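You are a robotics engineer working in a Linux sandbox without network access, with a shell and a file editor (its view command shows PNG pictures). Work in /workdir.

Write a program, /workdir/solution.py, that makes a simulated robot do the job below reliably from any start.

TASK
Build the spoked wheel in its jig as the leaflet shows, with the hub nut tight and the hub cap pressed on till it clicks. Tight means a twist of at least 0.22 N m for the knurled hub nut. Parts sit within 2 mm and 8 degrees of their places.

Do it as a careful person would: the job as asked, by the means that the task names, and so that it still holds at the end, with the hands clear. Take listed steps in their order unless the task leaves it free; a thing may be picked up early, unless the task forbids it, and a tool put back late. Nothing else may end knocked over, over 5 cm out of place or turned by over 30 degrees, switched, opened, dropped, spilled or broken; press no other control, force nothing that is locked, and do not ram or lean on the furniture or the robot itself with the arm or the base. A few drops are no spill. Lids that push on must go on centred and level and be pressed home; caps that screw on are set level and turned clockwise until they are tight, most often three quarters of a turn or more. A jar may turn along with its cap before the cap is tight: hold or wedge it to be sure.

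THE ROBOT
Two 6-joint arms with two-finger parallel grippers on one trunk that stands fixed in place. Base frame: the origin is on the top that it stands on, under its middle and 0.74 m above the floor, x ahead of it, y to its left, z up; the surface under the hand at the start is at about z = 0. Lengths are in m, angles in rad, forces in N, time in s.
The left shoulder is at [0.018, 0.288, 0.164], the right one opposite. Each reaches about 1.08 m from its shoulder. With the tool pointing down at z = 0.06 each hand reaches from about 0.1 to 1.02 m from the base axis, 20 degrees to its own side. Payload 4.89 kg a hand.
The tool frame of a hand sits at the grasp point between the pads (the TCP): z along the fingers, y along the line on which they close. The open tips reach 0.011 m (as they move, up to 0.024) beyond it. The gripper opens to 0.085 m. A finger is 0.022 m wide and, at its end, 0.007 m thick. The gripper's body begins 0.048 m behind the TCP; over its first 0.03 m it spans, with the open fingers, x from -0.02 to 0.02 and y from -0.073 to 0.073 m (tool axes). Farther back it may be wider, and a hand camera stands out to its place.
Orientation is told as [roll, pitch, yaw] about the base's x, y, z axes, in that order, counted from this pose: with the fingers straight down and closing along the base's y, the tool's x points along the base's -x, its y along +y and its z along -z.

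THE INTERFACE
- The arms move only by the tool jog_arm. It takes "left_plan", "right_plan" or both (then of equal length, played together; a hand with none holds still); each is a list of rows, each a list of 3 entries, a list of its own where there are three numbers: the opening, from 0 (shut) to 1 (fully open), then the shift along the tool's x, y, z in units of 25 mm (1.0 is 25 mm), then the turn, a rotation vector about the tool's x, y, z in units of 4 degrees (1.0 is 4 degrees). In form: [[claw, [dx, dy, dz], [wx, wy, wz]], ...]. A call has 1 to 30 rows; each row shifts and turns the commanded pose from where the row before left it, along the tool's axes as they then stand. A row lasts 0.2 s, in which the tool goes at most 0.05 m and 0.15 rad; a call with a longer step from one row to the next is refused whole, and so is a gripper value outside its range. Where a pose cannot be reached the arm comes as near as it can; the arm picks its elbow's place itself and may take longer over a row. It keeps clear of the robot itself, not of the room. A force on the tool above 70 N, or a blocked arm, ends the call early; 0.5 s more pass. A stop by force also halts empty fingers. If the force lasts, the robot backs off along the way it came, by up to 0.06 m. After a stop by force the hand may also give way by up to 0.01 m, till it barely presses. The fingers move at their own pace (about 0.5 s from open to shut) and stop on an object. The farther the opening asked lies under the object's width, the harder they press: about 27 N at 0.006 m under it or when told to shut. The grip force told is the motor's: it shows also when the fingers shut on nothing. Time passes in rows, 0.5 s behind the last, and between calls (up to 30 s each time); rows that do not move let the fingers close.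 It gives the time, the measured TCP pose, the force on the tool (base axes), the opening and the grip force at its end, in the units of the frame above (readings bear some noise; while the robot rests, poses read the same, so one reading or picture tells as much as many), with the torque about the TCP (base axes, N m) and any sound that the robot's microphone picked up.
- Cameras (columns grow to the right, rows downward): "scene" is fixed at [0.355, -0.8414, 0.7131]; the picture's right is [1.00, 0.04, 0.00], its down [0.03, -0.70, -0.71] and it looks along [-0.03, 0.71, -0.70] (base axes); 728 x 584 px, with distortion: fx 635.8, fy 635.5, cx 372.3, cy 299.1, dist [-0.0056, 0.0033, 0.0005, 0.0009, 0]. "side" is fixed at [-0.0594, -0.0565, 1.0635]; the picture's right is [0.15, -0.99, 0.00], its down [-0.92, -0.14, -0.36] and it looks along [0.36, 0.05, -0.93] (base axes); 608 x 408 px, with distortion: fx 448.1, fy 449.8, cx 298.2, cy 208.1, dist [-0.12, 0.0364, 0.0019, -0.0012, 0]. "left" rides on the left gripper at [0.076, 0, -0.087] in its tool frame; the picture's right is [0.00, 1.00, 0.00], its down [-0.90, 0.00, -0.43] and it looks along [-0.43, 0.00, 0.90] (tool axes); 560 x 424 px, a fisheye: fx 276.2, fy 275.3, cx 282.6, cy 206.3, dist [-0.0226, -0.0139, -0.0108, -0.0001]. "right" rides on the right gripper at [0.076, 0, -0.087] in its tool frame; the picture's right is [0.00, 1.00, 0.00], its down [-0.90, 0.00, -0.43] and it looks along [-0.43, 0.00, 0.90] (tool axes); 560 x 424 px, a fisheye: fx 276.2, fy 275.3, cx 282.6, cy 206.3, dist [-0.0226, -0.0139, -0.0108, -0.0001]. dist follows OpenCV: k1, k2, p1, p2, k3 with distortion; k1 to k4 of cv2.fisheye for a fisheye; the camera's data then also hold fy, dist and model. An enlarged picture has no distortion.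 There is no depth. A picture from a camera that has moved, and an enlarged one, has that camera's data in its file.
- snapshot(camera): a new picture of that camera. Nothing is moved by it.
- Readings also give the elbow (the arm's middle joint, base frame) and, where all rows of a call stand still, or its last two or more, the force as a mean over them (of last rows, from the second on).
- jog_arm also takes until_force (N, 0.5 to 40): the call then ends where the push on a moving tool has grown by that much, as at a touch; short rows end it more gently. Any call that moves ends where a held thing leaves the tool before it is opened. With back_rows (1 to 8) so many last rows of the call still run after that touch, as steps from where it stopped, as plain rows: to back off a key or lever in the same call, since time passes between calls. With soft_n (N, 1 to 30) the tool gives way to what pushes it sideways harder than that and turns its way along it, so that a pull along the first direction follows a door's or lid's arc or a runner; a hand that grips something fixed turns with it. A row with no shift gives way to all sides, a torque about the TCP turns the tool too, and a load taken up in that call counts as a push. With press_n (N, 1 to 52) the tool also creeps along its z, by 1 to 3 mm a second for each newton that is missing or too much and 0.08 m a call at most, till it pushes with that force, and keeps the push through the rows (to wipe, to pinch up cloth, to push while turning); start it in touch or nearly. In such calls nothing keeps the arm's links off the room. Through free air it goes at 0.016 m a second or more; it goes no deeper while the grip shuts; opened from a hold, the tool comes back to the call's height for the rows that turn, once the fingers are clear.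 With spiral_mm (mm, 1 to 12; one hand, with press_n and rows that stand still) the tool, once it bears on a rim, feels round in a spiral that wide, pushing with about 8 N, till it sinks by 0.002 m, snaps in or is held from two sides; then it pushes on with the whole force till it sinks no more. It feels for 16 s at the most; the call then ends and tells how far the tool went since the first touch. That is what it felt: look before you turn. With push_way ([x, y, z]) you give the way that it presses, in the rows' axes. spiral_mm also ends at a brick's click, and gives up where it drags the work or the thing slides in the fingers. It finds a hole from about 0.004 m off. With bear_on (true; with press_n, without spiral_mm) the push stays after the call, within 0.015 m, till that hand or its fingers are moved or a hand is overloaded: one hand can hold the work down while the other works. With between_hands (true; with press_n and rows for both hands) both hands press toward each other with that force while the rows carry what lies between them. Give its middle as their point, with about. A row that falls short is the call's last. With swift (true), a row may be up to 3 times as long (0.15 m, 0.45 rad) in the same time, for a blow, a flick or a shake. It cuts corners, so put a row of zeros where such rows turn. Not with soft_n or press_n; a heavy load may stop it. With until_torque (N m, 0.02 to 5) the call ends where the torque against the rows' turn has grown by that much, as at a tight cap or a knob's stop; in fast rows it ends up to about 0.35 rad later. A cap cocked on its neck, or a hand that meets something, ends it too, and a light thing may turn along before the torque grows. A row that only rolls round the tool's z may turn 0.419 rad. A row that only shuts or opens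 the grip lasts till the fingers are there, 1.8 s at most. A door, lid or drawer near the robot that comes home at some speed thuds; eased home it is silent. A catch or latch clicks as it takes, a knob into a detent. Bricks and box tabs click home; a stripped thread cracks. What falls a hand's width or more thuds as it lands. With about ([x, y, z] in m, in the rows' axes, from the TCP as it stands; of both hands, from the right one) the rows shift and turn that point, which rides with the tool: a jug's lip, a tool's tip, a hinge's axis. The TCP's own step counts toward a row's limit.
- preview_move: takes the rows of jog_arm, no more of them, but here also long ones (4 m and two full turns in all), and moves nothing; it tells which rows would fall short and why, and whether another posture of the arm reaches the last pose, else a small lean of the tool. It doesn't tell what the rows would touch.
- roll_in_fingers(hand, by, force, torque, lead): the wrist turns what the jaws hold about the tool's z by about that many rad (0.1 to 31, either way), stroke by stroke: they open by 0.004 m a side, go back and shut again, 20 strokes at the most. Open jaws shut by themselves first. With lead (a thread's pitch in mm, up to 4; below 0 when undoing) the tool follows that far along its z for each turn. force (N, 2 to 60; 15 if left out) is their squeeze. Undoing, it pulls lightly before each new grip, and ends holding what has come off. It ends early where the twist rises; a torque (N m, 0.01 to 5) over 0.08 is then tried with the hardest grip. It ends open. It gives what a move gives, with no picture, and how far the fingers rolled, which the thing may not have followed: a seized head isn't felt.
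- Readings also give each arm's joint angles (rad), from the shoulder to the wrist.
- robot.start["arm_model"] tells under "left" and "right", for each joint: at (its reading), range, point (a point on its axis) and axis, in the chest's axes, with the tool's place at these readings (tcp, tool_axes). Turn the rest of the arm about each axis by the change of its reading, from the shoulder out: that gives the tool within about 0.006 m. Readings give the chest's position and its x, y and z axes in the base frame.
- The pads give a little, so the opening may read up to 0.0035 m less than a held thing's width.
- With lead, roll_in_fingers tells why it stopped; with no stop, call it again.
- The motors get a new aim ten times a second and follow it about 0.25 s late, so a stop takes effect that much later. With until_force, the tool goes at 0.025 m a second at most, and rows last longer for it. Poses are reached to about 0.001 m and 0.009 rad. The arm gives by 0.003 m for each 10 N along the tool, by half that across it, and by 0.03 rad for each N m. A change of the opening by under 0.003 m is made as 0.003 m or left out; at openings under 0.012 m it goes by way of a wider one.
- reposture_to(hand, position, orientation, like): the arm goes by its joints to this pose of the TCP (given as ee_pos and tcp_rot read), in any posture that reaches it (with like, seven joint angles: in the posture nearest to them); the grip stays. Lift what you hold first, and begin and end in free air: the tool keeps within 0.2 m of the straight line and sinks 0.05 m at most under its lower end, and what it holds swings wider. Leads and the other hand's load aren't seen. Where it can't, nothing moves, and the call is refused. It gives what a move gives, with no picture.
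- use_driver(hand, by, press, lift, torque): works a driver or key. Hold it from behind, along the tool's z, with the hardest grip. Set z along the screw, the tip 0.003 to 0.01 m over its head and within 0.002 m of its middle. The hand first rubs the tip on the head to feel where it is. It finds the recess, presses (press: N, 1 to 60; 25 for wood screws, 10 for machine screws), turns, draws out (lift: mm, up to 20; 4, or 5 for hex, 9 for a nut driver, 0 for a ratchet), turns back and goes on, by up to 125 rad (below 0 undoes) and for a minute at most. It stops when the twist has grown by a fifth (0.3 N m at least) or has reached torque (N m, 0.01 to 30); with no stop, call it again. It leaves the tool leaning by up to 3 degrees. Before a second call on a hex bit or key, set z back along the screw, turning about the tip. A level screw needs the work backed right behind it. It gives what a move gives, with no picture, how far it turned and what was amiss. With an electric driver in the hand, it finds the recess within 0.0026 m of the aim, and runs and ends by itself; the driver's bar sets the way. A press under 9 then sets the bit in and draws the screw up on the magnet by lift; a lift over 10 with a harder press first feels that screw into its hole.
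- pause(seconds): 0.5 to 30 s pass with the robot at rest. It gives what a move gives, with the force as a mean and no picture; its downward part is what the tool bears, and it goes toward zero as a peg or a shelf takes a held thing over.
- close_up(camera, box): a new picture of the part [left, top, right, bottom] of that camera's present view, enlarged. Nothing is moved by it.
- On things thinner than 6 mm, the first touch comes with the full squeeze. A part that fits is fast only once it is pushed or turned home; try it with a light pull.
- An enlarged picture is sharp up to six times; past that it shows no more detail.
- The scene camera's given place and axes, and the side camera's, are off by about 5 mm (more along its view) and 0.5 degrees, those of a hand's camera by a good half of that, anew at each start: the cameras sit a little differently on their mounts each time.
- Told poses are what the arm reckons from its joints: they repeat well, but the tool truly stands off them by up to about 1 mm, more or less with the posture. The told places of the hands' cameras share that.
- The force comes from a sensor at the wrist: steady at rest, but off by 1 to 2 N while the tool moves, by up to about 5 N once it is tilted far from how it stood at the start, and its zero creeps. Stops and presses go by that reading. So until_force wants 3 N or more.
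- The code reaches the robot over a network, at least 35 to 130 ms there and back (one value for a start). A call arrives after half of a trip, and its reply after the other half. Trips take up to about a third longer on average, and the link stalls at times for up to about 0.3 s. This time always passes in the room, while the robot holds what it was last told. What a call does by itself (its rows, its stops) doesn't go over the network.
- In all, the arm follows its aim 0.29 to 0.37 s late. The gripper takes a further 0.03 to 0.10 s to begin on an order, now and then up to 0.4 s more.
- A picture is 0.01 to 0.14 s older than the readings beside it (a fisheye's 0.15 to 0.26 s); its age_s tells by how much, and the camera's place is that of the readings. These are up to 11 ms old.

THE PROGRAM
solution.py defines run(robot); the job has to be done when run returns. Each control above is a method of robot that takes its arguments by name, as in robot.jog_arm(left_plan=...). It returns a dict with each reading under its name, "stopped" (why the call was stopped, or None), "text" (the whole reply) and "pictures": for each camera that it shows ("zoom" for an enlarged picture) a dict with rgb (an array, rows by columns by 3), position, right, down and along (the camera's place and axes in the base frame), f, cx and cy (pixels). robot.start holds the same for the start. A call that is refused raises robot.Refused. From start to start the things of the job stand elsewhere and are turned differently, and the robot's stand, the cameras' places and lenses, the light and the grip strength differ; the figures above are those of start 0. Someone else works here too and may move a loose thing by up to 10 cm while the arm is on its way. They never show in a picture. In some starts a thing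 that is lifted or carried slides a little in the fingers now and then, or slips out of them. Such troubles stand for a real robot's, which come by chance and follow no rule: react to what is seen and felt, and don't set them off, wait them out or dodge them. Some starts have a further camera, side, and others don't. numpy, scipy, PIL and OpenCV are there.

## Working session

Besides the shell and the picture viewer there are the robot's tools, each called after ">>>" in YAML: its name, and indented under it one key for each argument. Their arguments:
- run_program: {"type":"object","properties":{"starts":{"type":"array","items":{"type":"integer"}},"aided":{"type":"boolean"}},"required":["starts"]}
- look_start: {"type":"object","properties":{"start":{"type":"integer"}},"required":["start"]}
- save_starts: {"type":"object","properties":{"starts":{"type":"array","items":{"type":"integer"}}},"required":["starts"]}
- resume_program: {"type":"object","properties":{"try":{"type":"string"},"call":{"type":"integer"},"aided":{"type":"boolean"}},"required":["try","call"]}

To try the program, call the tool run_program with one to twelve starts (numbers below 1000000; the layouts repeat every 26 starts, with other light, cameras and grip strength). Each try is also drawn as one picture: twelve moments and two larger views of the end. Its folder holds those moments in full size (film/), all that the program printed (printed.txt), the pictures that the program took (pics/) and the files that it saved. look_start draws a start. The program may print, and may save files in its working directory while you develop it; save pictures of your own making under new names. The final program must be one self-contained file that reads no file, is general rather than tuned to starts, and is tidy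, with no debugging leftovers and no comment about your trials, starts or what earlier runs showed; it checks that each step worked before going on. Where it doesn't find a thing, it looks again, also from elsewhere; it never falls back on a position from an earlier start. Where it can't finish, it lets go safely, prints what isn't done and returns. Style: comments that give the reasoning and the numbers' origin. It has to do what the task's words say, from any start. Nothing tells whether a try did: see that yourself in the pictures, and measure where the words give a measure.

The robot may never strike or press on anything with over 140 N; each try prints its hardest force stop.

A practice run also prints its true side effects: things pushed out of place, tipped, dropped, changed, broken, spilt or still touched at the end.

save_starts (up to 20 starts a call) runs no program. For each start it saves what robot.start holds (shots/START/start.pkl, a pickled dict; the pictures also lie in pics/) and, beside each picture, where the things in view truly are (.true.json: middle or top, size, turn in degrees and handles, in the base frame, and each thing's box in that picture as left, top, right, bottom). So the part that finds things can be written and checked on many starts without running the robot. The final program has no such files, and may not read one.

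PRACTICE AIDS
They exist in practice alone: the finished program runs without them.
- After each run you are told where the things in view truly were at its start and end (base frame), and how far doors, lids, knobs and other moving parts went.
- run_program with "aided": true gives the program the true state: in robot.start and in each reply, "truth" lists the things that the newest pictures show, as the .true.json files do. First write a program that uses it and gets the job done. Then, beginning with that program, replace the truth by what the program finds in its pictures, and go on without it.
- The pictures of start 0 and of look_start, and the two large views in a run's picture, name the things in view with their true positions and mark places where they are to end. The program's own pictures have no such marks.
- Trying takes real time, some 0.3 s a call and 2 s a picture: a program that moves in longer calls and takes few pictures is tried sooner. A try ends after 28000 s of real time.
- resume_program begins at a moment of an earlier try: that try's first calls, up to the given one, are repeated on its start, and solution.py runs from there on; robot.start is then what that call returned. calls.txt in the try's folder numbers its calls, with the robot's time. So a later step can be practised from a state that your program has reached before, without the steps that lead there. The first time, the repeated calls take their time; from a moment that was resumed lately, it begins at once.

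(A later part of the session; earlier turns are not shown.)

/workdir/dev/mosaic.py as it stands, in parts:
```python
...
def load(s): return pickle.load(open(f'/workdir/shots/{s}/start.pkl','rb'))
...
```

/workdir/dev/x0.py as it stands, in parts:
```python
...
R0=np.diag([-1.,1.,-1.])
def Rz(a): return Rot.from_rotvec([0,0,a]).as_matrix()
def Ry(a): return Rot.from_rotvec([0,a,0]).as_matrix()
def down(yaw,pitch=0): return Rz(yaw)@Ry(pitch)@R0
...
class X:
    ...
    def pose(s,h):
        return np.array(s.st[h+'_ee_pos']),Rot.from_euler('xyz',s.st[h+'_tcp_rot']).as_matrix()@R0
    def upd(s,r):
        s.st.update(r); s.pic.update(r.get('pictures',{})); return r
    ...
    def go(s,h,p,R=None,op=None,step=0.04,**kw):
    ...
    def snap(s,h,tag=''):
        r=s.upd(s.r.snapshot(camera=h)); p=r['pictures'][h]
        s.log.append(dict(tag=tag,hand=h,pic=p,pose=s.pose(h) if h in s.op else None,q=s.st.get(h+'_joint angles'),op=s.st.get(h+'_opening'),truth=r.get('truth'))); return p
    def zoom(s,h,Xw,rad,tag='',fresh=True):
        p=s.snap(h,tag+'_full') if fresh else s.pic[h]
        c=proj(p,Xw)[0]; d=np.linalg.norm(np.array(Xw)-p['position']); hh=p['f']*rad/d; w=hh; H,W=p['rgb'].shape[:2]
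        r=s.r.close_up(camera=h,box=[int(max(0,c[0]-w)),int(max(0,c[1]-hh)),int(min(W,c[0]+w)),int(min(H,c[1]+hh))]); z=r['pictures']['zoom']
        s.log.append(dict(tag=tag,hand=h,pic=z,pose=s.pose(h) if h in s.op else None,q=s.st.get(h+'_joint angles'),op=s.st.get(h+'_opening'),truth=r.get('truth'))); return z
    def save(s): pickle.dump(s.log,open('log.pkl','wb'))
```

View /workdir/view/a.jpg

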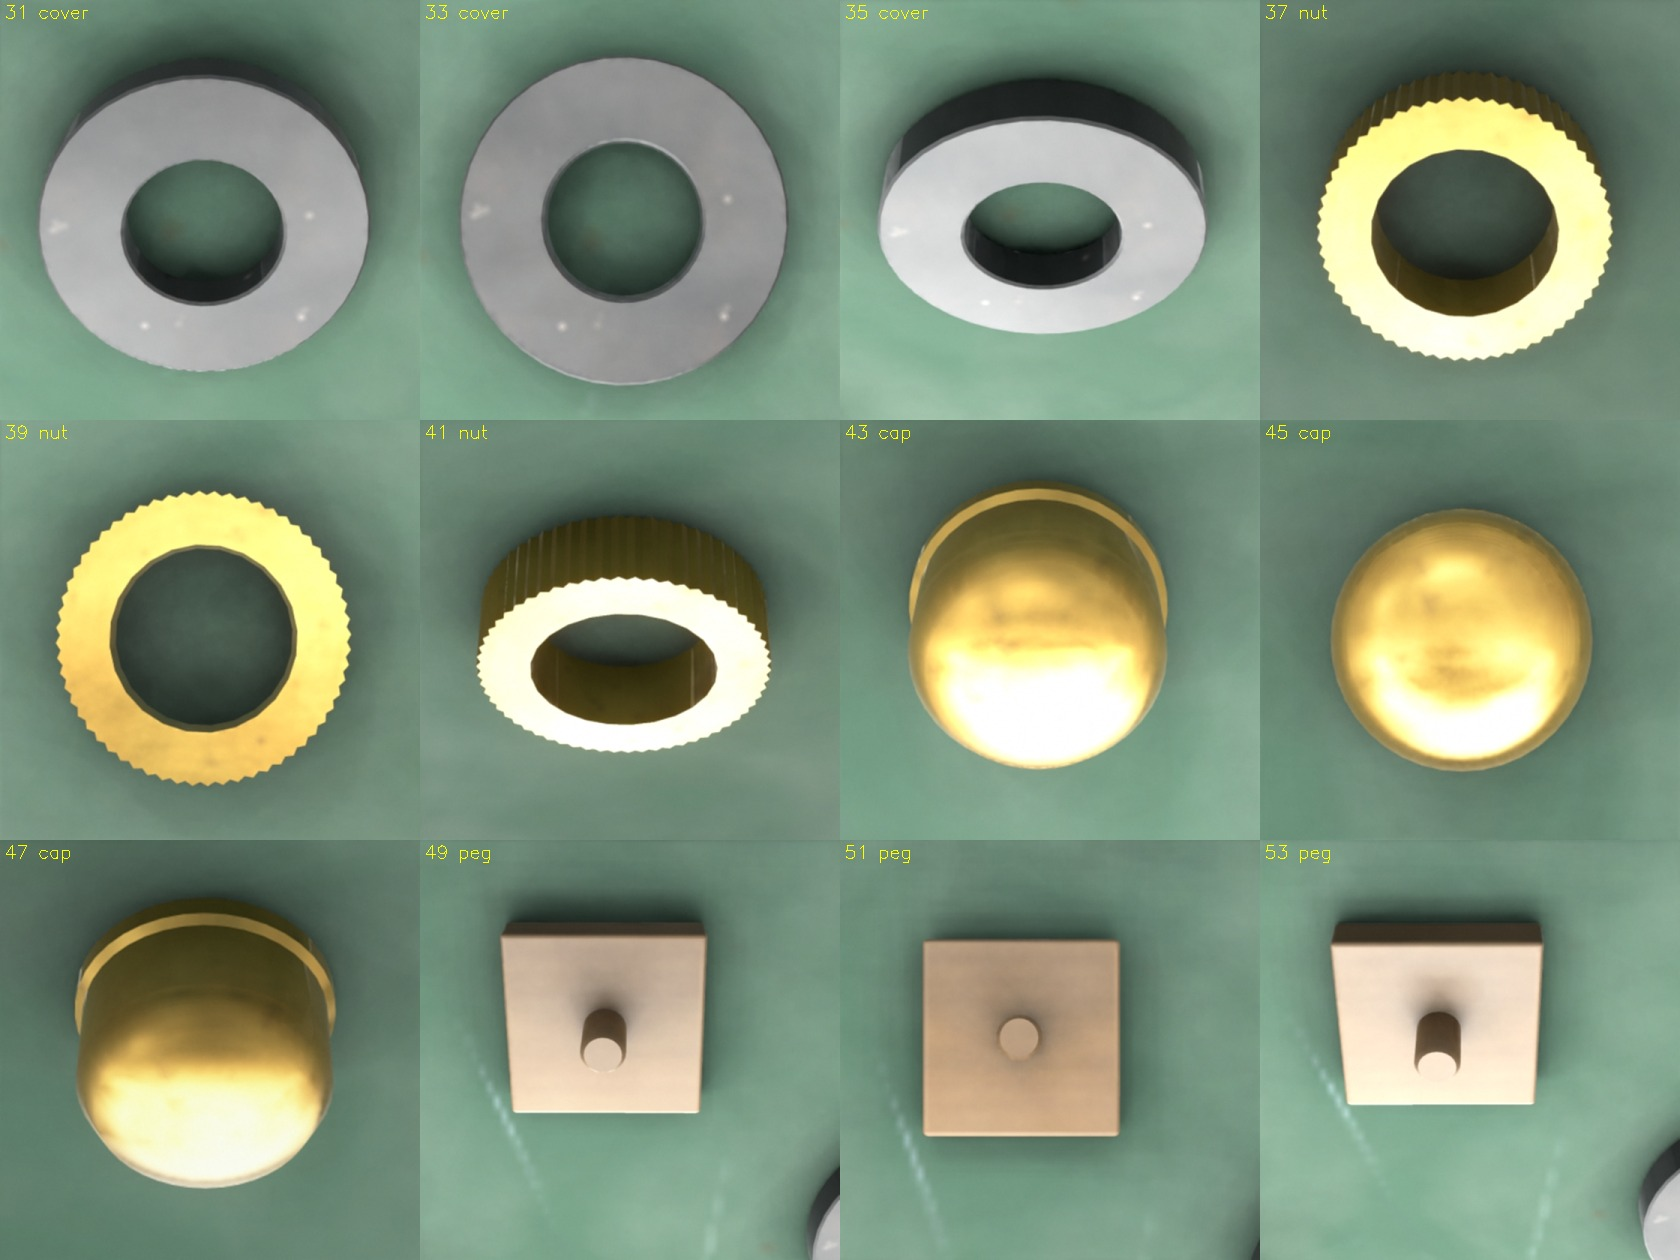

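View /workdir/view/s.jpg

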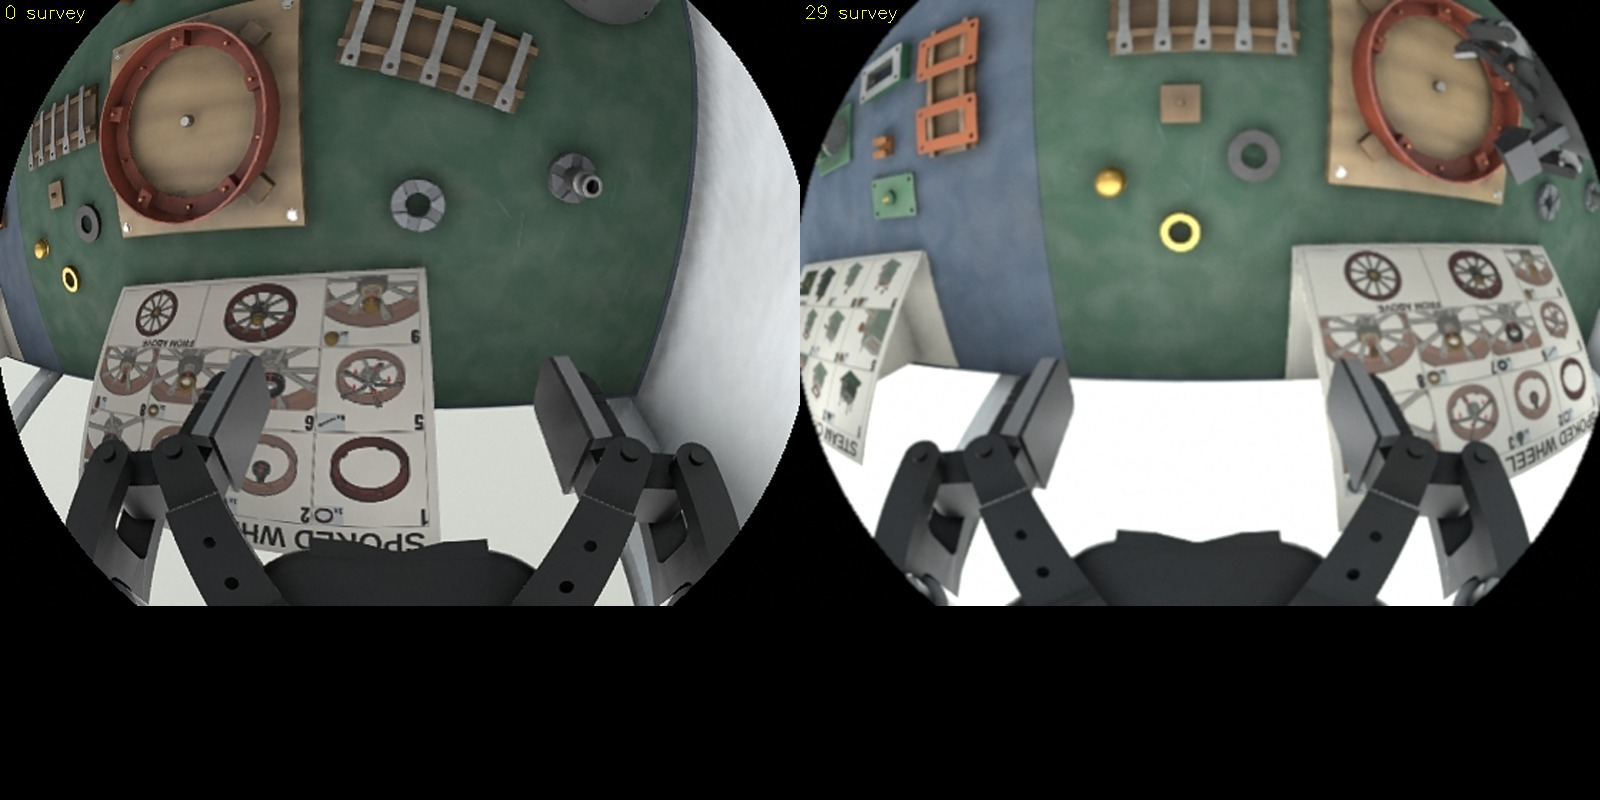

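```bash
cd /workdir; cat dev/x0.py - > solution.py <<'E'
def run(robot):
    x=X(robot); h='left'
    def raw(rows,tag='',**kw):
        r=x.upd(robot.jog_arm(left_plan=[[x.op[h],[a/25 for a in d],[a/4 for a in w]] for d,w in rows],**kw))
        print(tag,r['t'],r['left_ee_pos'],r['left_tcp_rot'],r['left_contact_force'],r['left_wrist_torque'],r['left_opening'],r['stopped']); return r
    Z=([0,0,0],[0,0,0])
    try:
        x.go(h,[0.40,0.30,0.33],down(0))
        x.go(h,[0.47,0.30,0.1],down(0))
        for i in range(3): raw([Z],'still')
        r=robot.pause(seconds=0.5); print(r['text'])
        for i in range(8): raw([([0.2,0,0],[0,0,0]),Z],'x+0.2')
        for i in range(8): raw([([-0.2,0,0],[0,0,0]),Z],'x-0.2')
        for i in range(6): raw([([0,0.3,0],[0,0,0]),Z],'y+0.3')
        for i in range(6): raw([([0,-0.3,0],[0,0,0]),Z],'y-0.3')
        for i in range(3): raw([([0,0,10],[0,0,0]),Z],'z+10')
        for i in range(3): raw([([0,0,-10],[0,0,0]),Z],'z-10')
        for op in (0.085,0.07,0.056,0.042,0.03,0.02,0.01,0.0):
            x.go(h,[0.47,0.30,0.035],down(0),op=op); raw([Z,Z],'w')
            p,R=x.pose(h)
            x.zoom(h,p,0.035+op/3,'fingers')
            r=raw([([0,0,2],[0,0,0])]*15,'touch',until_force=4)
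            if op==0.085: print(r['text'])
            raw([Z,Z],'after')
        x.go(h,[0.42,0.30,0.2],down(0),op=0.085)
        x.go(h,[0.28,0.0,0.2],down(0))
        J=np.array([0.261,-0.035,0.02])
        def look(c,rad,tag,yaw=0,pitch=0,dist=0.07,off=0):
            R=down(yaw,pitch)
            x.go(h,np.array(c)-R[:,2]*dist-R[:,0]*off,R); raw([Z,Z])
            z=x.zoom(h,c,rad,tag)
        for yaw,pitch,d,off in ((0,0,0.13,0.02),(0,-0.4,0.14,0.02),(-1.57,0,0.1,0.04),(-1.57,0.4,0.16,0.0),(-3.14,0,0.13,0.02),(-0.8,-0.5,0.15,0),(1.57,0,0.13,0.02)):
            look(J,0.115,'jig',yaw,pitch,d,off)
            for a in range(4):
                b=yaw+np.pi/4+a*np.pi/2
                x.zoom(h,J+[0.065*np.cos(b),0.065*np.sin(b),0.015],0.062,'jigq',fresh=False)
        x.go(h,[0.3,0.2,0.25],down(0))
        for yaw,pitch in ((0,0),(1.57,-0.5),(-1.57,0),(-1.57,0.6)):
            look([0.329,0.382,0.03],0.04,'hub',yaw,pitch,0.09)
        x.go(h,[0.35,0.25,0.2],down(0))
        for yaw,pitch in ((0,0),(1.57,-0.4),(-1.57,0)):
            look([0.366,0.214,0.008],0.035,'ring',yaw,pitch,0.08)
        x.go(h,[0.25,0.15,0.2],down(0))
        for yaw,pitch in ((-0.28,0),(-1.85,0),(-3.3,0)):
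            look([0.176,0.158,0.022],0.05,'spoke',yaw,pitch,0.06)
        x.go(h,[0.25,0.15,0.3],down(-3.3)); x.snap(h,'back')
        x.snap('scene','ext');x.snap('side','ext')
        x.zoom('side',x.pose(h)[0]+[0,0,0.1],0.16,'ext')
    except Exception as e:
        import traceback; print(traceback.format_exc())
    finally: x.save()
E
```

```text
(no output)
```

>>> run_program:
  starts: [5]

```text
start 5: the program ran to its end; ended at 177 s after 195 calls; force stops 0; side effects: none; picture: runs/008_start5/film.png
truly, at the start (base frame, m): wheel hub middle [0.329, 0.382, 0.031], turned 158.0 degrees; slotted hub ring middle [0.366, 0.214, 0.008], turned -32.0 degrees; hub cover middle [0.361, -0.245, 0.005], turned 25.0 degrees; steel spoke middle [0.22, 0.308, 0.022], turned -18.0 degrees; steel spoke middle [0.209, 0.271, 0.022], turned -17.0 degrees; steel spoke middle [0.198, 0.233, 0.022], turned -16.0 degrees; steel spoke middle [0.187, 0.196, 0.022], turned -15.0 degrees; steel spoke middle [0.176, 0.158, 0.022], turned -16.0 degrees; steel spoke middle [0.206, -0.219, 0.022], turned 1.0 degrees; steel spoke middle [0.206, -0.258, 0.022], turned 0.0 degrees; steel spoke middle [0.206, -0.297, 0.022], turned -1.0 degrees; steel spoke middle [0.206, -0.336, 0.022], turned 0.0 degrees; steel spoke middle [0.206, -0.375, 0.022], turned 1.0 degrees; flanged axle bush middle [0.046, -0.154, 0.018], turned 114.0 degrees; knurled hub nut middle [0.445, -0.322, 0.006], turned 170.0 degrees; domed hub cap middle [0.387, -0.395, 0.012], turned -153.0 degrees
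truly, at the end (base frame, m): wheel hub middle [0.329, 0.382, 0.031], turned 158.0 degrees; slotted hub ring middle [0.366, 0.214, 0.008], turned -32.0 degrees; hub cover middle [0.361, -0.245, 0.005], turned 25.0 degrees; steel spoke middle [0.22, 0.308, 0.022], turned -18.0 degrees; steel spoke middle [0.209, 0.271, 0.022], turned -17.0 degrees; steel spoke middle [0.198, 0.233, 0.022], turned -16.0 degrees; steel spoke middle [0.187, 0.196, 0.022], turned -15.0 degrees; steel spoke middle [0.176, 0.158, 0.022], turned -16.0 degrees; steel spoke middle [0.206, -0.219, 0.022], turned 1.0 degrees; steel spoke middle [0.206, -0.258, 0.022], turned 0.0 degrees; steel spoke middle [0.206, -0.297, 0.022], turned -1.0 degrees; steel spoke middle [0.206, -0.336, 0.022], turned 0.0 degrees; steel spoke middle [0.206, -0.375, 0.022], turned 1.0 degrees; flanged axle bush middle [0.046, -0.154, 0.018], turned 114.0 degrees; knurled hub nut middle [0.445, -0.322, 0.006], turned 170.0 degrees; domed hub cap middle [0.387, -0.395, 0.012], turned -153.0 degrees
2] F [0.8, -0.4, 0.1] op 0.0852 None []
 131.6 [0.3282, 0.3818, 0.1205] [0.0, -0.002, -0.002] [0.7, -0.5, 0.2] [0.09, 0.11, 0.02] 0.0852 None
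left t 134.8 to [0.329  0.3389 0.109 ] err [ 0.9344 -0.2517  0.5176] [0.003 0.    0.004] F [1.5, 0.3, 1.7] op 0.0852 None []
 135.9 [0.3299, 0.3386, 0.1096] [0.0, -0.501, 1.573] [1.0, 0.4, 2.1] [-0.19, 0.13, 0.08] 0.0852 None
left t 138.9 to [0.329 0.382 0.12 ] err [  0.3 -21.8  -6.4] [-0.0027  0.4195 -1.6385] F [1.3, -1.0, -0.2] op 0.0852 None []
 140.0 [0.3292, 0.3603, 0.1136] [-0.257, -0.272, 3.088] [1.2, -1.2, 0.1] [0.18, 0.17, 0.0] 0.0852 None
left t 141.0 to [0.329  0.3312 0.1043] err [ 0.1595 29.1178  9.2198] [-0.4494  0.894  -1.4599] F [1.1, -1.3, -0.4] op 0.0852 None []
 142.1 [0.3292, 0.3603, 0.1135] [-0.257, -0.272, 3.088] [0.8, -1.0, 0.1] [0.15, 0.1, 0.0] 0.0852 None
left t 147.3 to [0.35 0.25 0.2 ] err [0.3 0.6 0.3] [-0.005 -0.005  0.002] F [0.8, -0.1, -0.2] op 0.0852 None []
left t 148.6 to [0.366 0.214 0.088] err [-0.7  0.6  0. ] [0.005 0.005 0.004] F [0.9, 0.0, 0.0] op 0.0852 None []
 149.7 [0.3655, 0.2148, 0.0881] [0.003, 0.004, 0.004] [0.5, 0.1, 0.1] [-0.03, 0.1, 0.0] 0.0852 None
left t 152.9 to [0.366  0.1828 0.0817] err [ 0.1248 -0.1465  0.2151] [ 0.005   0.0037 -0.0034] F [2.1, 0.5, 1.2] op 0.0852 None []
 154.0 [0.3661, 0.1827, 0.0819] [0.004, -0.403, 1.563] [2.2, 0.2, 1.2] [-0.11, 0.29, 0.12] 0.0852 None
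left t 159.4 to [0.366 0.214 0.088] err [-0.3 -0.1 -0.4] [-0.002  0.002  0.002] F [0.5, 0.1, 0.1] op 0.0852 None []
 160.5 [0.3658, 0.2139, 0.0877] [0.0, 0.0, -1.566] [0.8, -0.1, 0.3] [0.04, 0.13, 0.02] 0.0852 None
left t 163.7 to [0.25 0.15 0.2 ] err [-0.1  0.4  0.4] [-0.004 -0.005  0.002] F [0.8, 0.4, 0.0] op 0.0852 None []
left t 165.2 to [0.176 0.158 0.082] err [-0.8  0.2  0.1] [ 0.0033 -0.003   0.001 ] F [1.0, 0.0, 0.5] op 0.0852 None []
 166.3 [0.1756, 0.158, 0.0822] [0.002, -0.002, -0.277] [0.8, 0.2, 0.4] [-0.01, 0.11, 0.02] 0.0852 None
left t 169.5 to [0.176 0.158 0.082] err [-0.6  0.  -0.2] [ 0.0014  0.0048 -0.004 ] F [1.1, -0.1, 0.1] op 0.0852 None []
 170.6 [0.1754, 0.1579, 0.0818] [-0.005, 0.0, -1.854] [1.3, -0.5, 0.3] [0.11, 0.16, 0.01] 0.0852 None
left t 173.6 to [0.176 0.158 0.082] err [-0.2  0.2  0.2] [ 0.0029  0.0056 -0.0022] F [0.8, 0.3, -0.2] op 0.0852 None []
 174.7 [0.1758, 0.1582, 0.0822] [-0.002, -0.005, 2.984] [0.4, 0.0, 0.0] [0.04, 0.08, 0.02] 0.0852 None
left t 176.7 to [0.25 0.15 0.3 ] err [-0.9  0.7  0.1] [-0.0072 -0.0009 -0.0002] F [0.7, 0.2, 0.1] op 0.0852 None []
```

```bash
cd /workdir; grep -v '^right_\|^chest\|^head' $(ls -d runs/*|tail -1)/printed.txt | head -105 | cut -c1-200
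```

```text
left t 1.5 to [0.4  0.3  0.33] err [ 0.  -0.5  0.3] [-0.002 -0.001 -0.   ] F [1.2, 0.1, -0.1] op 0.0852 None []
left t 3.6 to [0.47 0.3  0.1 ] err [-0.6  0.9 -0.4] [0.    0.004 0.   ] F [0.3, 0.6, 0.2] op 0.0852 None []
still 4.5 [0.4695, 0.3007, 0.0998] [0.0, 0.0, 0.0] [0.7, 0.2, 0.7] [-0.02, 0.12, 0.01] 0.0852 None
still 5.4 [0.4695, 0.3007, 0.0998] [0.0, 0.0, 0.0] [0.7, 0.2, 0.7] [-0.03, 0.11, 0.01] 0.0852 None
still 6.3 [0.4695, 0.3007, 0.0998] [0.0, 0.0, 0.0] [0.6, 0.4, 0.6] [-0.05, 0.11, 0.01] 0.0852 None
t: 7.3
left_ee_pos: [0.4695, 0.3007, 0.0998]
left_tcp_rot: [0.0, 0.0, 0.0]
left_contact_force: [0.8, 0.2, 0.4]
left_mean force: [0.72, 0.21, 0.63]
left_wrist_torque: [-0.02, 0.13, 0.02]
left_opening: 0.0852
left_gripper_force: 0.1
left_joint angles: [-0.037, 0.002, 0.0, 2.251, 2.253, 1.571, -0.037]
left_elbow: [0.0611, 0.413, 0.5891]
x+0.2 8.5 [0.4695, 0.3007, 0.0998] [0.0, 0.0, 0.0] [0.5, 0.3, 0.8] [-0.04, 0.09, 0.01] 0.0852 None
x+0.2 9.6 [0.4695, 0.3007, 0.0998] [0.0, 0.0, 0.0] [0.6, 0.0, 0.9] [0.01, 0.11, 0.01] 0.0852 None
x+0.2 10.7 [0.4695, 0.3007, 0.0998] [0.0, 0.0, 0.0] [1.1, 0.3, 0.6] [-0.02, 0.16, 0.01] 0.0852 None
x+0.2 11.8 [0.4695, 0.3007, 0.0998] [0.0, 0.0, 0.0] [0.5, 0.3, 1.0] [-0.03, 0.09, 0.01] 0.0852 None
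x+0.2 12.9 [0.4695, 0.3007, 0.0998] [0.0, 0.0, 0.0] [0.8, 0.4, 0.8] [-0.04, 0.13, 0.01] 0.0852 None
x+0.2 14.0 [0.4687, 0.3006, 0.0996] [0.0, 0.0, 0.0] [0.6, 0.4, 0.6] [-0.05, 0.11, 0.01] 0.0852 None
x+0.2 15.1 [0.4687, 0.3006, 0.0996] [0.0, 0.0, 0.0] [0.6, 0.6, 0.3] [-0.08, 0.11, 0.01] 0.0852 None
x+0.2 16.2 [0.4687, 0.3006, 0.0996] [0.0, 0.0, 0.0] [0.7, 0.4, 0.4] [-0.05, 0.12, 0.01] 0.0852 None
x-0.2 17.3 [0.4687, 0.3006, 0.0996] [0.0, 0.0, 0.0] [0.5, 0.6, 0.5] [-0.08, 0.09, 0.01] 0.0852 None
x-0.2 18.4 [0.4687, 0.3006, 0.0996] [0.0, 0.0, 0.0] [0.8, 0.5, 0.1] [-0.07, 0.14, 0.0] 0.0852 None
x-0.2 19.5 [0.4687, 0.3006, 0.0996] [0.0, 0.0, 0.0] [0.9, 0.8, 0.5] [-0.11, 0.14, 0.01] 0.0852 None
x-0.2 20.6 [0.4696, 0.3007, 0.0997] [0.0, 0.0, 0.0] [0.4, 0.4, 0.5] [-0.05, 0.07, 0.01] 0.0852 None
x-0.2 21.7 [0.4696, 0.3007, 0.0997] [0.0, 0.0, 0.0] [0.5, 0.6, 0.4] [-0.08, 0.08, 0.0] 0.0852 None
x-0.2 22.8 [0.4696, 0.3007, 0.0997] [0.0, 0.0, 0.0] [0.6, 0.4, 0.4] [-0.05, 0.09, 0.01] 0.0852 None
x-0.2 23.9 [0.4696, 0.3007, 0.0997] [0.0, 0.0, 0.0] [0.4, 0.1, 0.2] [-0.01, 0.07, 0.01] 0.0852 None
x-0.2 25.0 [0.4696, 0.3007, 0.0997] [0.0, 0.0, 0.0] [0.6, 0.6, 0.1] [-0.07, 0.1, 0.0] 0.0852 None
y+0.3 26.1 [0.4696, 0.3007, 0.0997] [0.0, 0.0, 0.0] [0.6, 0.1, 0.3] [-0.02, 0.1, 0.0] 0.0852 None
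y+0.3 27.2 [0.4696, 0.3015, 0.0997] [0.0, 0.0, 0.0] [0.7, 0.2, 0.3] [-0.02, 0.11, 0.0] 0.0852 None
y+0.3 28.3 [0.4696, 0.3015, 0.0997] [0.0, 0.0, 0.0] [1.0, 0.4, 0.2] [-0.05, 0.15, 0.0] 0.0852 None
y+0.3 29.4 [0.4696, 0.3015, 0.0997] [0.0, 0.0, 0.0] [0.7, 0.2, 0.1] [-0.03, 0.11, 0.0] 0.0852 None
y+0.3 30.5 [0.4695, 0.3026, 0.0993] [0.0, 0.0, 0.0] [0.7, 0.2, 0.2] [-0.02, 0.12, -0.01] 0.0852 None
y+0.3 31.6 [0.4695, 0.3026, 0.0993] [0.0, 0.0, 0.0] [0.5, 0.3, 0.3] [-0.03, 0.08, 0.0] 0.0852 None
y-0.3 32.7 [0.4695, 0.3026, 0.0993] [0.0, 0.0, 0.0] [0.7, 0.2, 0.3] [-0.01, 0.13, 0.0] 0.0852 None
y-0.3 33.8 [0.4695, 0.3026, 0.0993] [0.0, 0.0, 0.0] [0.9, 0.5, 0.1] [-0.04, 0.14, 0.0] 0.0852 None
y-0.3 34.9 [0.4694, 0.3016, 0.0994] [0.0, 0.0, 0.0] [0.6, 0.2, 0.3] [-0.03, 0.12, -0.01] 0.0852 None
y-0.3 36.0 [0.4694, 0.3016, 0.0994] [0.0, 0.0, 0.0] [0.5, 0.4, 0.5] [-0.05, 0.11, -0.01] 0.0852 None
y-0.3 37.0 [0.4694, 0.3016, 0.0994] [0.0, 0.0, 0.0] [0.7, 0.2, 0.2] [-0.03, 0.12, -0.01] 0.0852 None
y-0.3 38.1 [0.4697, 0.3007, 0.0996] [0.0, 0.0, 0.0] [0.3, 0.0, 0.3] [-0.01, 0.06, -0.01] 0.0852 None
z+10 39.2 [0.4698, 0.3007, 0.09] [0.0, 0.0, 0.0] [0.5, 0.1, 0.1] [0.0, 0.08, 0.02] 0.0852 None
z+10 40.3 [0.4697, 0.3007, 0.0799] [0.0, 0.0, 0.0] [0.2, 0.0, 0.8] [0.03, 0.04, 0.04] 0.0852 None
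z+10 41.4 [0.4698, 0.3007, 0.0695] [0.0, 0.002, 0.0] [0.4, 0.0, 0.7] [0.01, 0.06, 0.01] 0.0852 None
z-10 42.5 [0.4693, 0.3007, 0.0801] [0.0, 0.0, 0.0] [0.5, -0.4, 0.3] [0.07, 0.1, -0.01] 0.0852 None
z-10 43.6 [0.4702, 0.3006, 0.0896] [0.0, 0.0, 0.0] [-0.1, -0.2, -0.2] [0.04, -0.02, -0.02] 0.0852 None
z-10 44.7 [0.47, 0.3008, 0.1] [0.0, 0.0, 0.0] [0.6, 0.0, -0.2] [0.01, 0.1, -0.02] 0.0852 None
left t 45.8 to [0.47  0.3   0.035] err [ 0.2  0.7 -0.2] [0.    0.002 0.   ] F [0.1, 0.2, 0.3] op 0.0852 None []
w 46.9 [0.4701, 0.3007, 0.0348] [0.0, 0.0, 0.0] [0.0, 0.3, 0.3] [-0.01, 0.01, 0.01] 0.0852 None
touch 50.4 [0.4701, 0.3006, 0.0107] [0.0, 0.0, 0.0] [0.2, -0.2, 0.9] [0.04, 0.03, 0.01] 0.0852 stopped in row 14 (left hand): the force on the tool changed by as much as was asked; the commanded pose 
t: 50.4
left_ee_pos: [0.4701, 0.3006, 0.0107]
left_tcp_rot: [0.0, 0.0, 0.0]
left_contact_force: [0.2, -0.2, 0.9]
left_wrist_torque: [0.04, 0.03, 0.01]
left_opening: 0.0852
left_gripper_force: 0.0
left_joint angles: [-0.035, 0.211, 0.0, 2.346, 2.555, 1.571, -0.035]
left_elbow: [0.149, 0.4161, 0.58]
left joints allow a turn about the tool's z of: [2.967, -2.967]
stopped in row 14 (left hand): the force on the tool changed by as much as was asked; the commanded pose now lies on the row's line, as far along as the tool got
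after 51.5 [0.4701, 0.3006, 0.0107] [0.0, 0.0, 0.0] [0.6, -0.2, 0.9] [0.03, 0.09, 0.0] 0.0852 None
left t 53.0 to [0.47  0.3   0.035] err [-0.1 -0.5 -0.6] [0.    0.002 0.   ] F [0.4, 0.0, 0.1] op 0.0701 None []
w 54.1 [0.4699, 0.2995, 0.0344] [0.0, 0.002, 0.0] [0.4, -0.2, 0.2] [0.05, 0.08, -0.01] 0.0701 None
touch 57.1 [0.4703, 0.2995, 0.0161] [0.0, 0.002, 0.0] [0.0, 0.0, 1.1] [-0.01, 0.02, -0.02] 0.0703 stopped in row 12 (left hand): the force on the tool changed by as much as was asked; the commanded po
after 58.2 [0.4703, 0.2995, 0.0161] [0.0, 0.002, 0.0] [0.8, 0.3, 0.8] [-0.03, 0.12, 0.0] 0.0703 None
left t 59.1 to [0.47  0.3   0.035] err [-1.   0.7  0. ] [ 0.    -0.002  0.   ] F [1.2, 0.3, 0.4] op 0.0569 None []
w 60.2 [0.469, 0.3006, 0.0349] [0.0, 0.0, 0.0] [1.4, 0.1, -0.1] [0.0, 0.22, 0.01] 0.0569 None
touch 62.9 [0.4697, 0.3004, 0.0195] [0.0, 0.0, 0.0] [0.5, 0.1, 0.7] [0.0, 0.08, 0.03] 0.0569 stopped in row 10 (left hand): the force on the tool changed by as much as was asked; the commanded pose no
after 64.0 [0.4697, 0.3004, 0.0195] [0.0, 0.0, 0.0] [0.0, 0.1, 0.7] [0.0, 0.03, 0.03] 0.0569 None
left t 65.5 to [0.47  0.3   0.035] err [-0.2 -0.5  0.1] [0. 0. 0.] F [0.8, 0.6, -0.1] op 0.0415 None []
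w 66.6 [0.4697, 0.2995, 0.0351] [0.0, 0.0, 0.0] [1.1, 0.3, 0.6] [-0.03, 0.17, -0.01] 0.0415 None
touch 69.1 [0.4697, 0.2996, 0.0224] [0.0, 0.0, 0.0] [1.0, -0.2, 1.2] [0.06, 0.12, 0.0] 0.0415 stopped in row 9 (left hand): the force on the tool changed by as much as was asked; the commanded pose no
after 70.2 [0.4697, 0.2996, 0.0224] [0.0, 0.0, 0.0] [0.4, -0.2, 0.7] [0.06, 0.07, 0.01] 0.0415 None
left t 71.0 to [0.47  0.3   0.035] err [-0.1  0.3 -0.4] [0. 0. 0.] F [0.4, 0.1, -0.1] op 0.0295 None []
w 72.2 [0.4699, 0.3003, 0.0345] [0.0, 0.0, 0.0] [0.4, 0.1, -0.4] [0.01, 0.05, -0.02] 0.0295 None
touch 74.4 [0.4701, 0.3003, 0.0234] [0.0, 0.0, 0.0] [0.6, 0.5, 1.0] [-0.07, 0.09, 0.0] 0.0295 stopped in row 8 (left hand): the force on the tool changed by as much as was asked; the commanded pose no
after 75.5 [0.4701, 0.3003, 0.0235] [0.0, 0.0, 0.0] [0.5, 0.2, 0.6] [-0.02, 0.08, 0.0] 0.0295 None
left t 77.1 to [0.47  0.3   0.035] err [-0.2  0.3  0.1] [0. 0. 0.] F [0.1, 0.5, -0.2] op 0.0197 None []
w 78.2 [0.4698, 0.3003, 0.0351] [0.0, 0.0, 0.0] [0.2, 0.5, -0.1] [-0.05, 0.02, -0.01] 0.0197 None
touch 80.4 [0.4703, 0.3004, 0.0242] [0.0, 0.0, 0.0] [0.4, 0.3, 0.2] [-0.02, 0.06, 0.02] 0.0197 stopped in row 8 (left hand): the force on the tool changed by as much as was asked; the commanded pose n
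after 81.5 [0.4703, 0.3004, 0.0242] [0.0, 0.0, 0.0] [0.3, 0.3, 0.1] [-0.01, 0.06, 0.01] 0.0197 None
left t 83.0 to [0.47  0.3   0.035] err [-0.7 -0.5 -0.6] [0. 0. 0.] F [0.6, -0.2, -0.2] op 0.0096 None []
w 84.1 [0.4693, 0.2995, 0.0343] [0.0, 0.0, 0.0] [0.7, -0.1, -0.6] [0.04, 0.12, 0.01] 0.0096 None
touch 86.3 [0.4696, 0.2993, 0.0243] [0.0, 0.0, 0.0] [0.6, 0.5, 0.2] [-0.03, 0.08, 0.01] 0.0096 stopped in row 8 (left hand): the force on the tool changed by as much as was asked; the commanded pose n
after 87.4 [0.4696, 0.2993, 0.0243] [0.0, 0.0, 0.0] [0.3, 0.4, -0.1] [0.0, 0.06, 0.02] 0.0096 None
left t 88.3 to [0.47  0.3   0.035] err [ 0.1  0.4 -0.2] [0. 0. 0.] F [0.2, -0.5, 0.1] op 0.0 None []
w 89.4 [0.4702, 0.3004, 0.0347] [0.0, 0.0, 0.0] [0.3, -0.6, -0.1] [0.12, 0.05, 0.01] 0.0 None
touch 91.7 [0.4705, 0.3007, 0.0239] [0.0, 0.0, 0.0] [0.9, 0.3, 1.1] [-0.04, 0.1, -0.01] 0.0 stopped in row 8 (left hand): the force on the tool changed by as much as was asked; the commanded pose now 
after 92.8 [0.4705, 0.3007, 0.0239] [0.0, 0.0, 0.0] [1.0, -0.1, 0.6] [0.03, 0.15, 0.01] 0.0 None
left t 94.7 to [0.42 0.3  0.2 ] err [-1.2 -0.3 -0.6] [ 0.    -0.004  0.   ] F [0.6, -0.1, -0.2] op 0.0852 None []
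left t 97.2 to [0.28 0.   0.2 ] err [ 0.  -0.6  0.2] [0.003 0.    0.   ] F [0.8, 0.1, 0.5] op 0.0852 None []
left t 98.2 to [ 0.281 -0.035  0.15 ] err [ 0.6  0.2 -0.6] [ 0.002  0.002 -0.   ] F [0.7, -0.2, 0.8] op 0.0852 None []
 99.3 [0.2817, -0.0345, 0.1495] [0.0, 0.002, 0.0] [0.5, 0.0, 0.2] [0.01, 0.1, 0.01] 0.0852 None
left t 101.0 to [ 0.2249 -0.035   0.1567] err [0.1973 0.1    0.3631] [-0.     0.002  0.002] F [1.3, 0.7, 1.2] op 0.0852 None []
 102.1 [0.225, -0.0351, 0.1569] [0.0, -0.394, 0.002] [1.3, 0.7, 1.3] [-0.08, 0.25, -0.04] 0.0852 None
left t 105.5 to [ 0.261 -0.075  0.12 ] err [-0.1319 -0.7    -0.    ] [ 0.003 -0.002 -0.003] F [0.3, -0.4, -0.1] op 0.0852 None []
 106.6 [0.2609, -0.0756, 0.1202] [0.002, 0.002, -1.571] [0.2, -0.4, 0.0] [0.08, 0.04, 0.02] 0.0852 None
left t 108.2 to [ 0.261  -0.0973  0.1674] err [0.2504 0.4069 0.8302] [-0.004 -0.     0.001] F [1.9, 0.2, 1.9] op 0.0852 None []
 109.3 [0.2613, -0.0969, 0.1677] [0.0, 0.4, -1.569] [1.8, -0.5, 1.3] [0.01, 0.24, 0.12] 0.0852 None
left t 112.8 to [ 0.241 -0.035  0.15 ] err [ 0.4    -0.3681 -0.3   ] [-0.002  -0.001  -0.0012] F [0.7, -0.9, 0.5] op 0.0852 None []
 113.8 [0.2415, -0.0352, 0.1496] [0.002, 0.0, -3.14] [0.7, -0.8, 0.2] [0.11, 0.09, 0.03] 0.0852 None
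left t 118.3 to [0.2109 0.0166 0.1516] err [-0.3972  0.3122  0.2626] [-0.0031 -0.0054 -0.002 ] F [-0.2, 1.2, 0.5] op 0.0852 None []
```

```bash
cd /workdir; cat >> dev/x0.py <<'E'
def Rx(a): return Rot.from_rotvec([a,0,0]).as_matrix()
def fk(h,q):
    q0,q1,_,q3,q4,q5,q6=q; a=q1+q3-q4
    R=Rz(q0)@Ry(a)@Rx(np.pi/2-q5)@Rz(-q6)@R0
    w=np.array([.425*np.sin(q1)+.392*np.sin(q1+q3)+.1*np.cos(a),.134,.425*np.cos(q1)+.392*np.cos(q1+q3)-.1*np.sin(a)])
    p=np.array([.06,-.42,.164])+Rz(q0)@w+.242*R[:,2]
    if h=='left':
        S=np.diag([1.,-1,1]); return S@p,S@R@S
    return p,R
def ik(h,p,R):
    if h=='left':
        S=np.diag([1.,-1,1]); p,R=S@p,S@R@S
    W=p-.242*R[:,2]-[.06,-.42,.164]; d=np.hypot(*W[:2]); q0=np.arctan2(W[1],W[0])-np.arcsin(.134/d)
    a,b,c=Rot.from_matrix(Rz(-q0)@R@R0).as_euler('YXZ')
    u,v=np.sqrt(d*d-.134**2)-.1*np.cos(a),W[2]+.1*np.sin(a)
    q3=np.arccos((u*u+v*v-.425**2-.392**2)/(2*.425*.392)); q1=np.arctan2(u,v)-np.arctan2(.392*np.sin(q3),.425+.392*np.cos(q3))
    return np.array([q0,q1,0,q3,q1+q3-a,np.pi/2-b,-c])
E
cat > /tmp/t.py <<'E'
import sys,glob; sys.path.insert(0,'dev')
from x0 import *
for f in glob.glob('shots/*/start.pkl')[:8]:
    d=pickle.load(open(f,'rb'))
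    for h in('left','right'):
        m=d['arm_model'][h]; p,R=fk(h,m['at']); print((p-m['tcp']-[0,0,.164])*1e3,end=' ')
    print()
L=pickle.load(open(glob.glob('runs/008*/log.pkl')[0],'rb'))
for e in L:
    if e['tag'].endswith('full') and e['hand']=='left' and e['tag'][:3]!='fin':
        p,R=e['pose'];c=e['pic'];C=np.c_[c['right'],c['down'],c['along']]
        print((ik('left',p,R)-e['q'])*1e3,(R.T@(c['position']-p))*1e3,Rot.from_matrix(R.T@C).as_euler('yxz'))
E
python3 /tmp/t.py | cut -c1-170|head -24
cat dev/x0.py - > solution.py <<'E'
def run(robot):
    x=X(robot); h='left'; out=[]
    try:
        x.go(h,[0.40,0.30,0.33],down(0))
        x.go(h,[0.3,0.0,0.15],down(0))
        q=np.array(x.st['left_joint angles'])
        for j in (0,1,4,5):
            cur=0
            for d in [0]+[1]*16+[-1]*16:
                q2=q.copy(); q2[j]+=d*0.0003; cur+=d*0.3
                (p,R),(p2,R2)=fk(h,q),fk(h,q2); q=q2
                row=[1,(R.T@(p2-p)/0.025).tolist(),(np.degrees(Rot.from_matrix(R.T@R2).as_rotvec())/4).tolist()]
                x.upd(robot.jog_arm(left_plan=[row,[1,[0,0,0],[0,0,0]]]))
                if d==0: P0=x.pose(h)[0]; Q0=np.array(x.st['left_joint angles'])
                out.append((j,round(cur,1),tuple(((x.pose(h)[0]-P0)*1e3).round(1).tolist()),tuple(((x.st['left_joint angles']-Q0)*1e3).round().astype(int).tolist())))
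        last=None
        for o in out:
            if last is None or o[2:]!=last[2:] : print(o)
            last=o
    except Exception as e:
        import traceback; print(traceback.format_exc())
E
```

```text
[ 0.0021  0.033  -0.0601] [0.0341 0.0396 0.0831] 
[-0.0442 -0.037   0.0267] [-0.0413  0.0529 -0.0095] 
[-0.0081 -0.0517  0.02  ] [-0.0121 -0.0866  0.0002] 
[ 0.0184 -0.0613  0.0638] [0.0117 0.0864 0.0071] 
[-0.0052 -0.0177  0.0767] [-0.0507  0.0381  0.044 ] 
[-0.0174  0.0005 -0.0919] [ 0.0452 -0.0461  0.0098] 
[0.0125 0.0293 0.0107] [-0.0186 -0.0097 -0.0458] 
[ 0.0295 -0.0349 -0.0796] [-0.0041 -0.0187  0.0288] 
[ 0.0323  0.2343  0.     -0.6813  0.2301  0.2964  0.0313] [ 75.7722  -0.2    -86.0486] [-0.0015 -0.4464  1.5699]
[-0.2178  0.3822  0.     -0.5655 -1.2796 -1.2555 -0.2042] [ 75.8222  -0.1942 -85.671 ] [-0.0015 -0.447   1.5706]
[-0.2946  0.7624  0.      1.1102  1.4552 -0.4062 -0.296 ] [ 75.973    0.7573 -86.3469] [ 0.0006 -0.4457  1.5708]
[-1.4205 -0.2716  0.     -0.8156  0.4512 -0.2732 -1.4451] [ 75.6571   0.5648 -86.2459] [ 0.002  -0.4454  1.5713]
[-1.2059 -0.4754  0.     -0.0116  1.0986 -1.4226 -1.2049] [ 76.8001   0.1949 -86.2998] [ 0.0003 -0.4433  1.5714]
[-0.0233  1.113   0.      0.1599 -0.5335  0.5313  0.9166] [ 76.1276   0.4551 -85.9605] [-0.0001 -0.4467  1.5711]
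[ 0.3912 -1.9986  0.      0.9115  0.3747 -0.0278 -1.6064] [ 76.9504  -0.8686 -85.9367] [-0.0009 -0.4443  1.5697]
[ 0.3043 -0.1784  0.      1.026  -0.2942 -0.9431 -1.695 ] [ 75.5275  -0.2514 -86.1512] [-0.001  -0.4453  1.5697]
[-0.282  -0.3681  0.     -0.3842 -0.7033 -0.5843  0.5904] [ 76.7146  -0.3607 -86.0176] [-0.0007 -0.4442  1.5712]
[ 0.9079 -0.9945  0.      1.307   0.2341 -0.8514 -1.2409] [ 77.4137   0.4431 -86.2026] [ 0.0011 -0.4444  1.5712]
[ 0.9079 -0.8081  0.      1.4817  0.5953 -0.8514 -1.2409] [ 77.4137   0.4431 -86.2026] [ 0.0011 -0.4445  1.5711]
[ 0.2263  0.4819  0.     -1.2636 -1.3486 -0.1682  1.2249] [ 75.846    0.06   -85.9975] [-0.0012 -0.4469  1.5715]
[-0.1509 -0.6759  0.     -0.3641  0.6374  0.5799 -2.2957] [ 76.7903  -0.5694 -86.3347] [-0.0004 -0.4446  1.5691]
[ 1.1583  0.1256  0.     -0.92    1.2055  1.7963  1.1583] [ 76.3972   0.7664 -86.1   ] [ 0.0001 -0.447   1.5704]
[ 0.8208 -0.8471  0.     -0.816   1.4163  0.4107  0.8214] [ 75.5555  -0.0456 -85.9515] [-0.0014 -0.4453  1.5716]
[ 0.3301 -0.3003  0.     -0.5935 -0.5294 -0.0774  0.3258] [ 76.5713   0.7192 -86.0047] [ 0.0017 -0.4465  1.5713]
```

>>> run_program:
  starts: [5]

```text
start 5: the program ran to its end; ended at 149 s after 134 calls; force stops 0; side effects: none; picture: runs/009_start5/film.png
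truly, at the start (base frame, m): wheel hub middle [0.329, 0.382, 0.031], turned 158.0 degrees; slotted hub ring middle [0.366, 0.214, 0.008], turned -32.0 degrees; hub cover middle [0.361, -0.245, 0.005], turned 25.0 degrees; steel spoke middle [0.22, 0.308, 0.022], turned -18.0 degrees; steel spoke middle [0.209, 0.271, 0.022], turned -17.0 degrees; steel spoke middle [0.198, 0.233, 0.022], turned -16.0 degrees; steel spoke middle [0.187, 0.196, 0.022], turned -15.0 degrees; steel spoke middle [0.176, 0.158, 0.022], turned -16.0 degrees; steel spoke middle [0.206, -0.219, 0.022], turned 1.0 degrees; steel spoke middle [0.206, -0.258, 0.022], turned 0.0 degrees; steel spoke middle [0.206, -0.297, 0.022], turned -1.0 degrees; steel spoke middle [0.206, -0.336, 0.022], turned 0.0 degrees; steel spoke middle [0.206, -0.375, 0.022], turned 1.0 degrees; flanged axle bush middle [0.046, -0.154, 0.018], turned 114.0 degrees; knurled hub nut middle [0.445, -0.322, 0.006], turned 170.0 degrees; domed hub cap middle [0.387, -0.395, 0.012], turned -153.0 degrees
truly, at the end (base frame, m): wheel hub middle [0.329, 0.382, 0.031], turned 158.0 degrees; slotted hub ring middle [0.366, 0.214, 0.008], turned -32.0 degrees; hub cover middle [0.361, -0.245, 0.005], turned 25.0 degrees; steel spoke middle [0.22, 0.308, 0.022], turned -18.0 degrees; steel spoke middle [0.209, 0.271, 0.022], turned -17.0 degrees; steel spoke middle [0.198, 0.233, 0.022], turned -16.0 degrees; steel spoke middle [0.187, 0.196, 0.022], turned -15.0 degrees; steel spoke middle [0.176, 0.158, 0.022], turned -16.0 degrees; steel spoke middle [0.206, -0.219, 0.022], turned 1.0 degrees; steel spoke middle [0.206, -0.258, 0.022], turned 0.0 degrees; steel spoke middle [0.206, -0.297, 0.022], turned -1.0 degrees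; steel spoke middle [0.206, -0.336, 0.022], turned 0.0 degrees; steel spoke middle [0.206, -0.375, 0.022], turned 1.0 degrees; flanged axle bush middle [0.046, -0.154, 0.018], turned 114.0 degrees; knurled hub nut middle [0.445, -0.322, 0.006], turned 170.0 degrees; domed hub cap middle [0.387, -0.395, 0.012], turned -153.0 degrees
left t 1.5 to [0.4  0.3  0.33] err [ 0.  -0.5  0.3] [-0.002 -0.001 -0.   ] F [1.2, 0.1, -0.1] op 0.0852 None []
left t 4.2 to [0.3  0.   0.15] err [-0.5  1.  -0.7] [0.004 0.    0.   ] F [0.4, 0.4, 0.0] op 0.0852 None []
(0, 0.0, (0.0, 0.0, 0.0), (0, 0, 0, 0, 0, 0, 0))
(0, 1.8, (0.0, -0.8, -0.1), (1, 3, 0, -4, 0, 0, 1))
(0, 2.1, (0.0, -0.8, 0.0), (1, 3, 0, -4, 0, 0, 1))
(0, 2.4, (-0.9, -0.9, 0.0), (3, 1, 0, -2, 0, 0, 3))
(0, 2.7, (-0.9, -0.9, -0.1), (3, 1, 0, -2, 0, 0, 3))
(0, 4.5, (-0.9, -0.9, 0.0), (3, 1, 0, -2, 0, 0, 3))
(0, 4.8, (-1.9, -2.1, -0.2), (5, 3, 0, -2, 0, 0, -2))
(0, 4.5, (-1.9, -2.1, -0.2), (5, 3, 0, -2, 0, 0, -4))
(0, 4.2, (-0.7, -2.1, -0.2), (3, 3, 0, -4, 0, 0, -4))
(0, 3.6, (-0.8, -1.3, -0.4), (3, 1, 0, -2, 0, 0, -6))
(0, 2.4, (-0.8, -1.3, -0.4), (3, 1, 0, -2, 0, 0, 3))
(0, 1.5, (-0.2, -0.4, -0.5), (0, 1, 0, 0, 0, 0, 1))
(1, 0.0, (0.0, 0.0, 0.0), (0, 0, 0, 0, 0, 0, 0))
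(1, 2.7, (-0.1, -0.2, -1.0), (0, 2, 0, 1, 4, 0, 0))
(1, 1.5, (0.1, 0.1, -0.1), (0, 0, 0, 0, 2, 0, 0))
(4, 0.0, (0.0, 0.0, 0.0), (0, 0, 0, 0, 0, 0, 0))
(4, 0.9, (0.9, -0.2, 0.1), (0, 2, 0, -2, 0, 0, -1))
(4, 1.2, (0.9, -0.2, 0.2), (0, 2, 0, -2, 0, 0, -1))
(4, 1.8, (0.9, -0.2, 0.1), (0, 2, 0, -2, 0, 0, -1))
(4, 2.7, (0.9, -0.2, 0.2), (0, 2, 0, -2, 0, 0, -1))
(4, 3.0, (0.9, -1.1, 0.0), (1, 4, 0, -4, 0, 0, 0))
(4, 3.3, (0.9, -1.1, 0.0), (0, 4, 0, -4, 0, 0, 0))
(4, 3.9, (1.9, -1.2, -0.2), (0, 6, 0, -6, 0, 0, -1))
(4, 4.2, (1.9, -1.2, -0.1), (0, 6, 0, -6, 0, 0, -1))
(4, 2.4, (0.9, -1.2, -0.2), (1, 4, 0, -4, 0, 0, 0))
(4, 2.1, (1.0, -1.2, -0.2), (0, 4, 0, -4, 0, 0, 0))
(4, 1.8, (1.0, -0.1, -0.2), (0, 2, 0, -2, 0, 0, -1))
(5, 0.0, (0.0, 0.0, 0.0), (0, 0, 0, 0, 0, 0, 0))
(5, 1.2, (-0.3, 1.0, 1.1), (-2, -3, 0, 2, -4, 0, -2))
(5, 1.5, (-0.3, 1.0, 1.0), (-2, -3, 0, 2, -4, 0, -2))
(5, 3.6, (0.7, 1.6, 0.8), (-6, -3, 0, 2, -2, 0, -4))
(5, 3.9, (0.7, 1.6, 0.7), (-6, -3, 0, 2, -2, 0, -4))
(5, 2.1, (-0.3, 1.0, 0.9), (-2, -3, 0, 2, -2, 0, -2))
(5, 1.8, (-0.2, 1.0, 0.9), (-2, -3, 0, 2, -2, 0, -2))
(5, 0.9, (-0.1, 1.0, 0.9), (-2, -3, 0, 2, -2, 0, -2))
(5, 0.6, (-0.2, 1.0, 0.9), (-2, -3, 0, 2, -2, 0, -2))
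(5, 0.0, (-1.0, 0.3, 0.7), (0, -2, 0, 2, -2, 0, 0))
```

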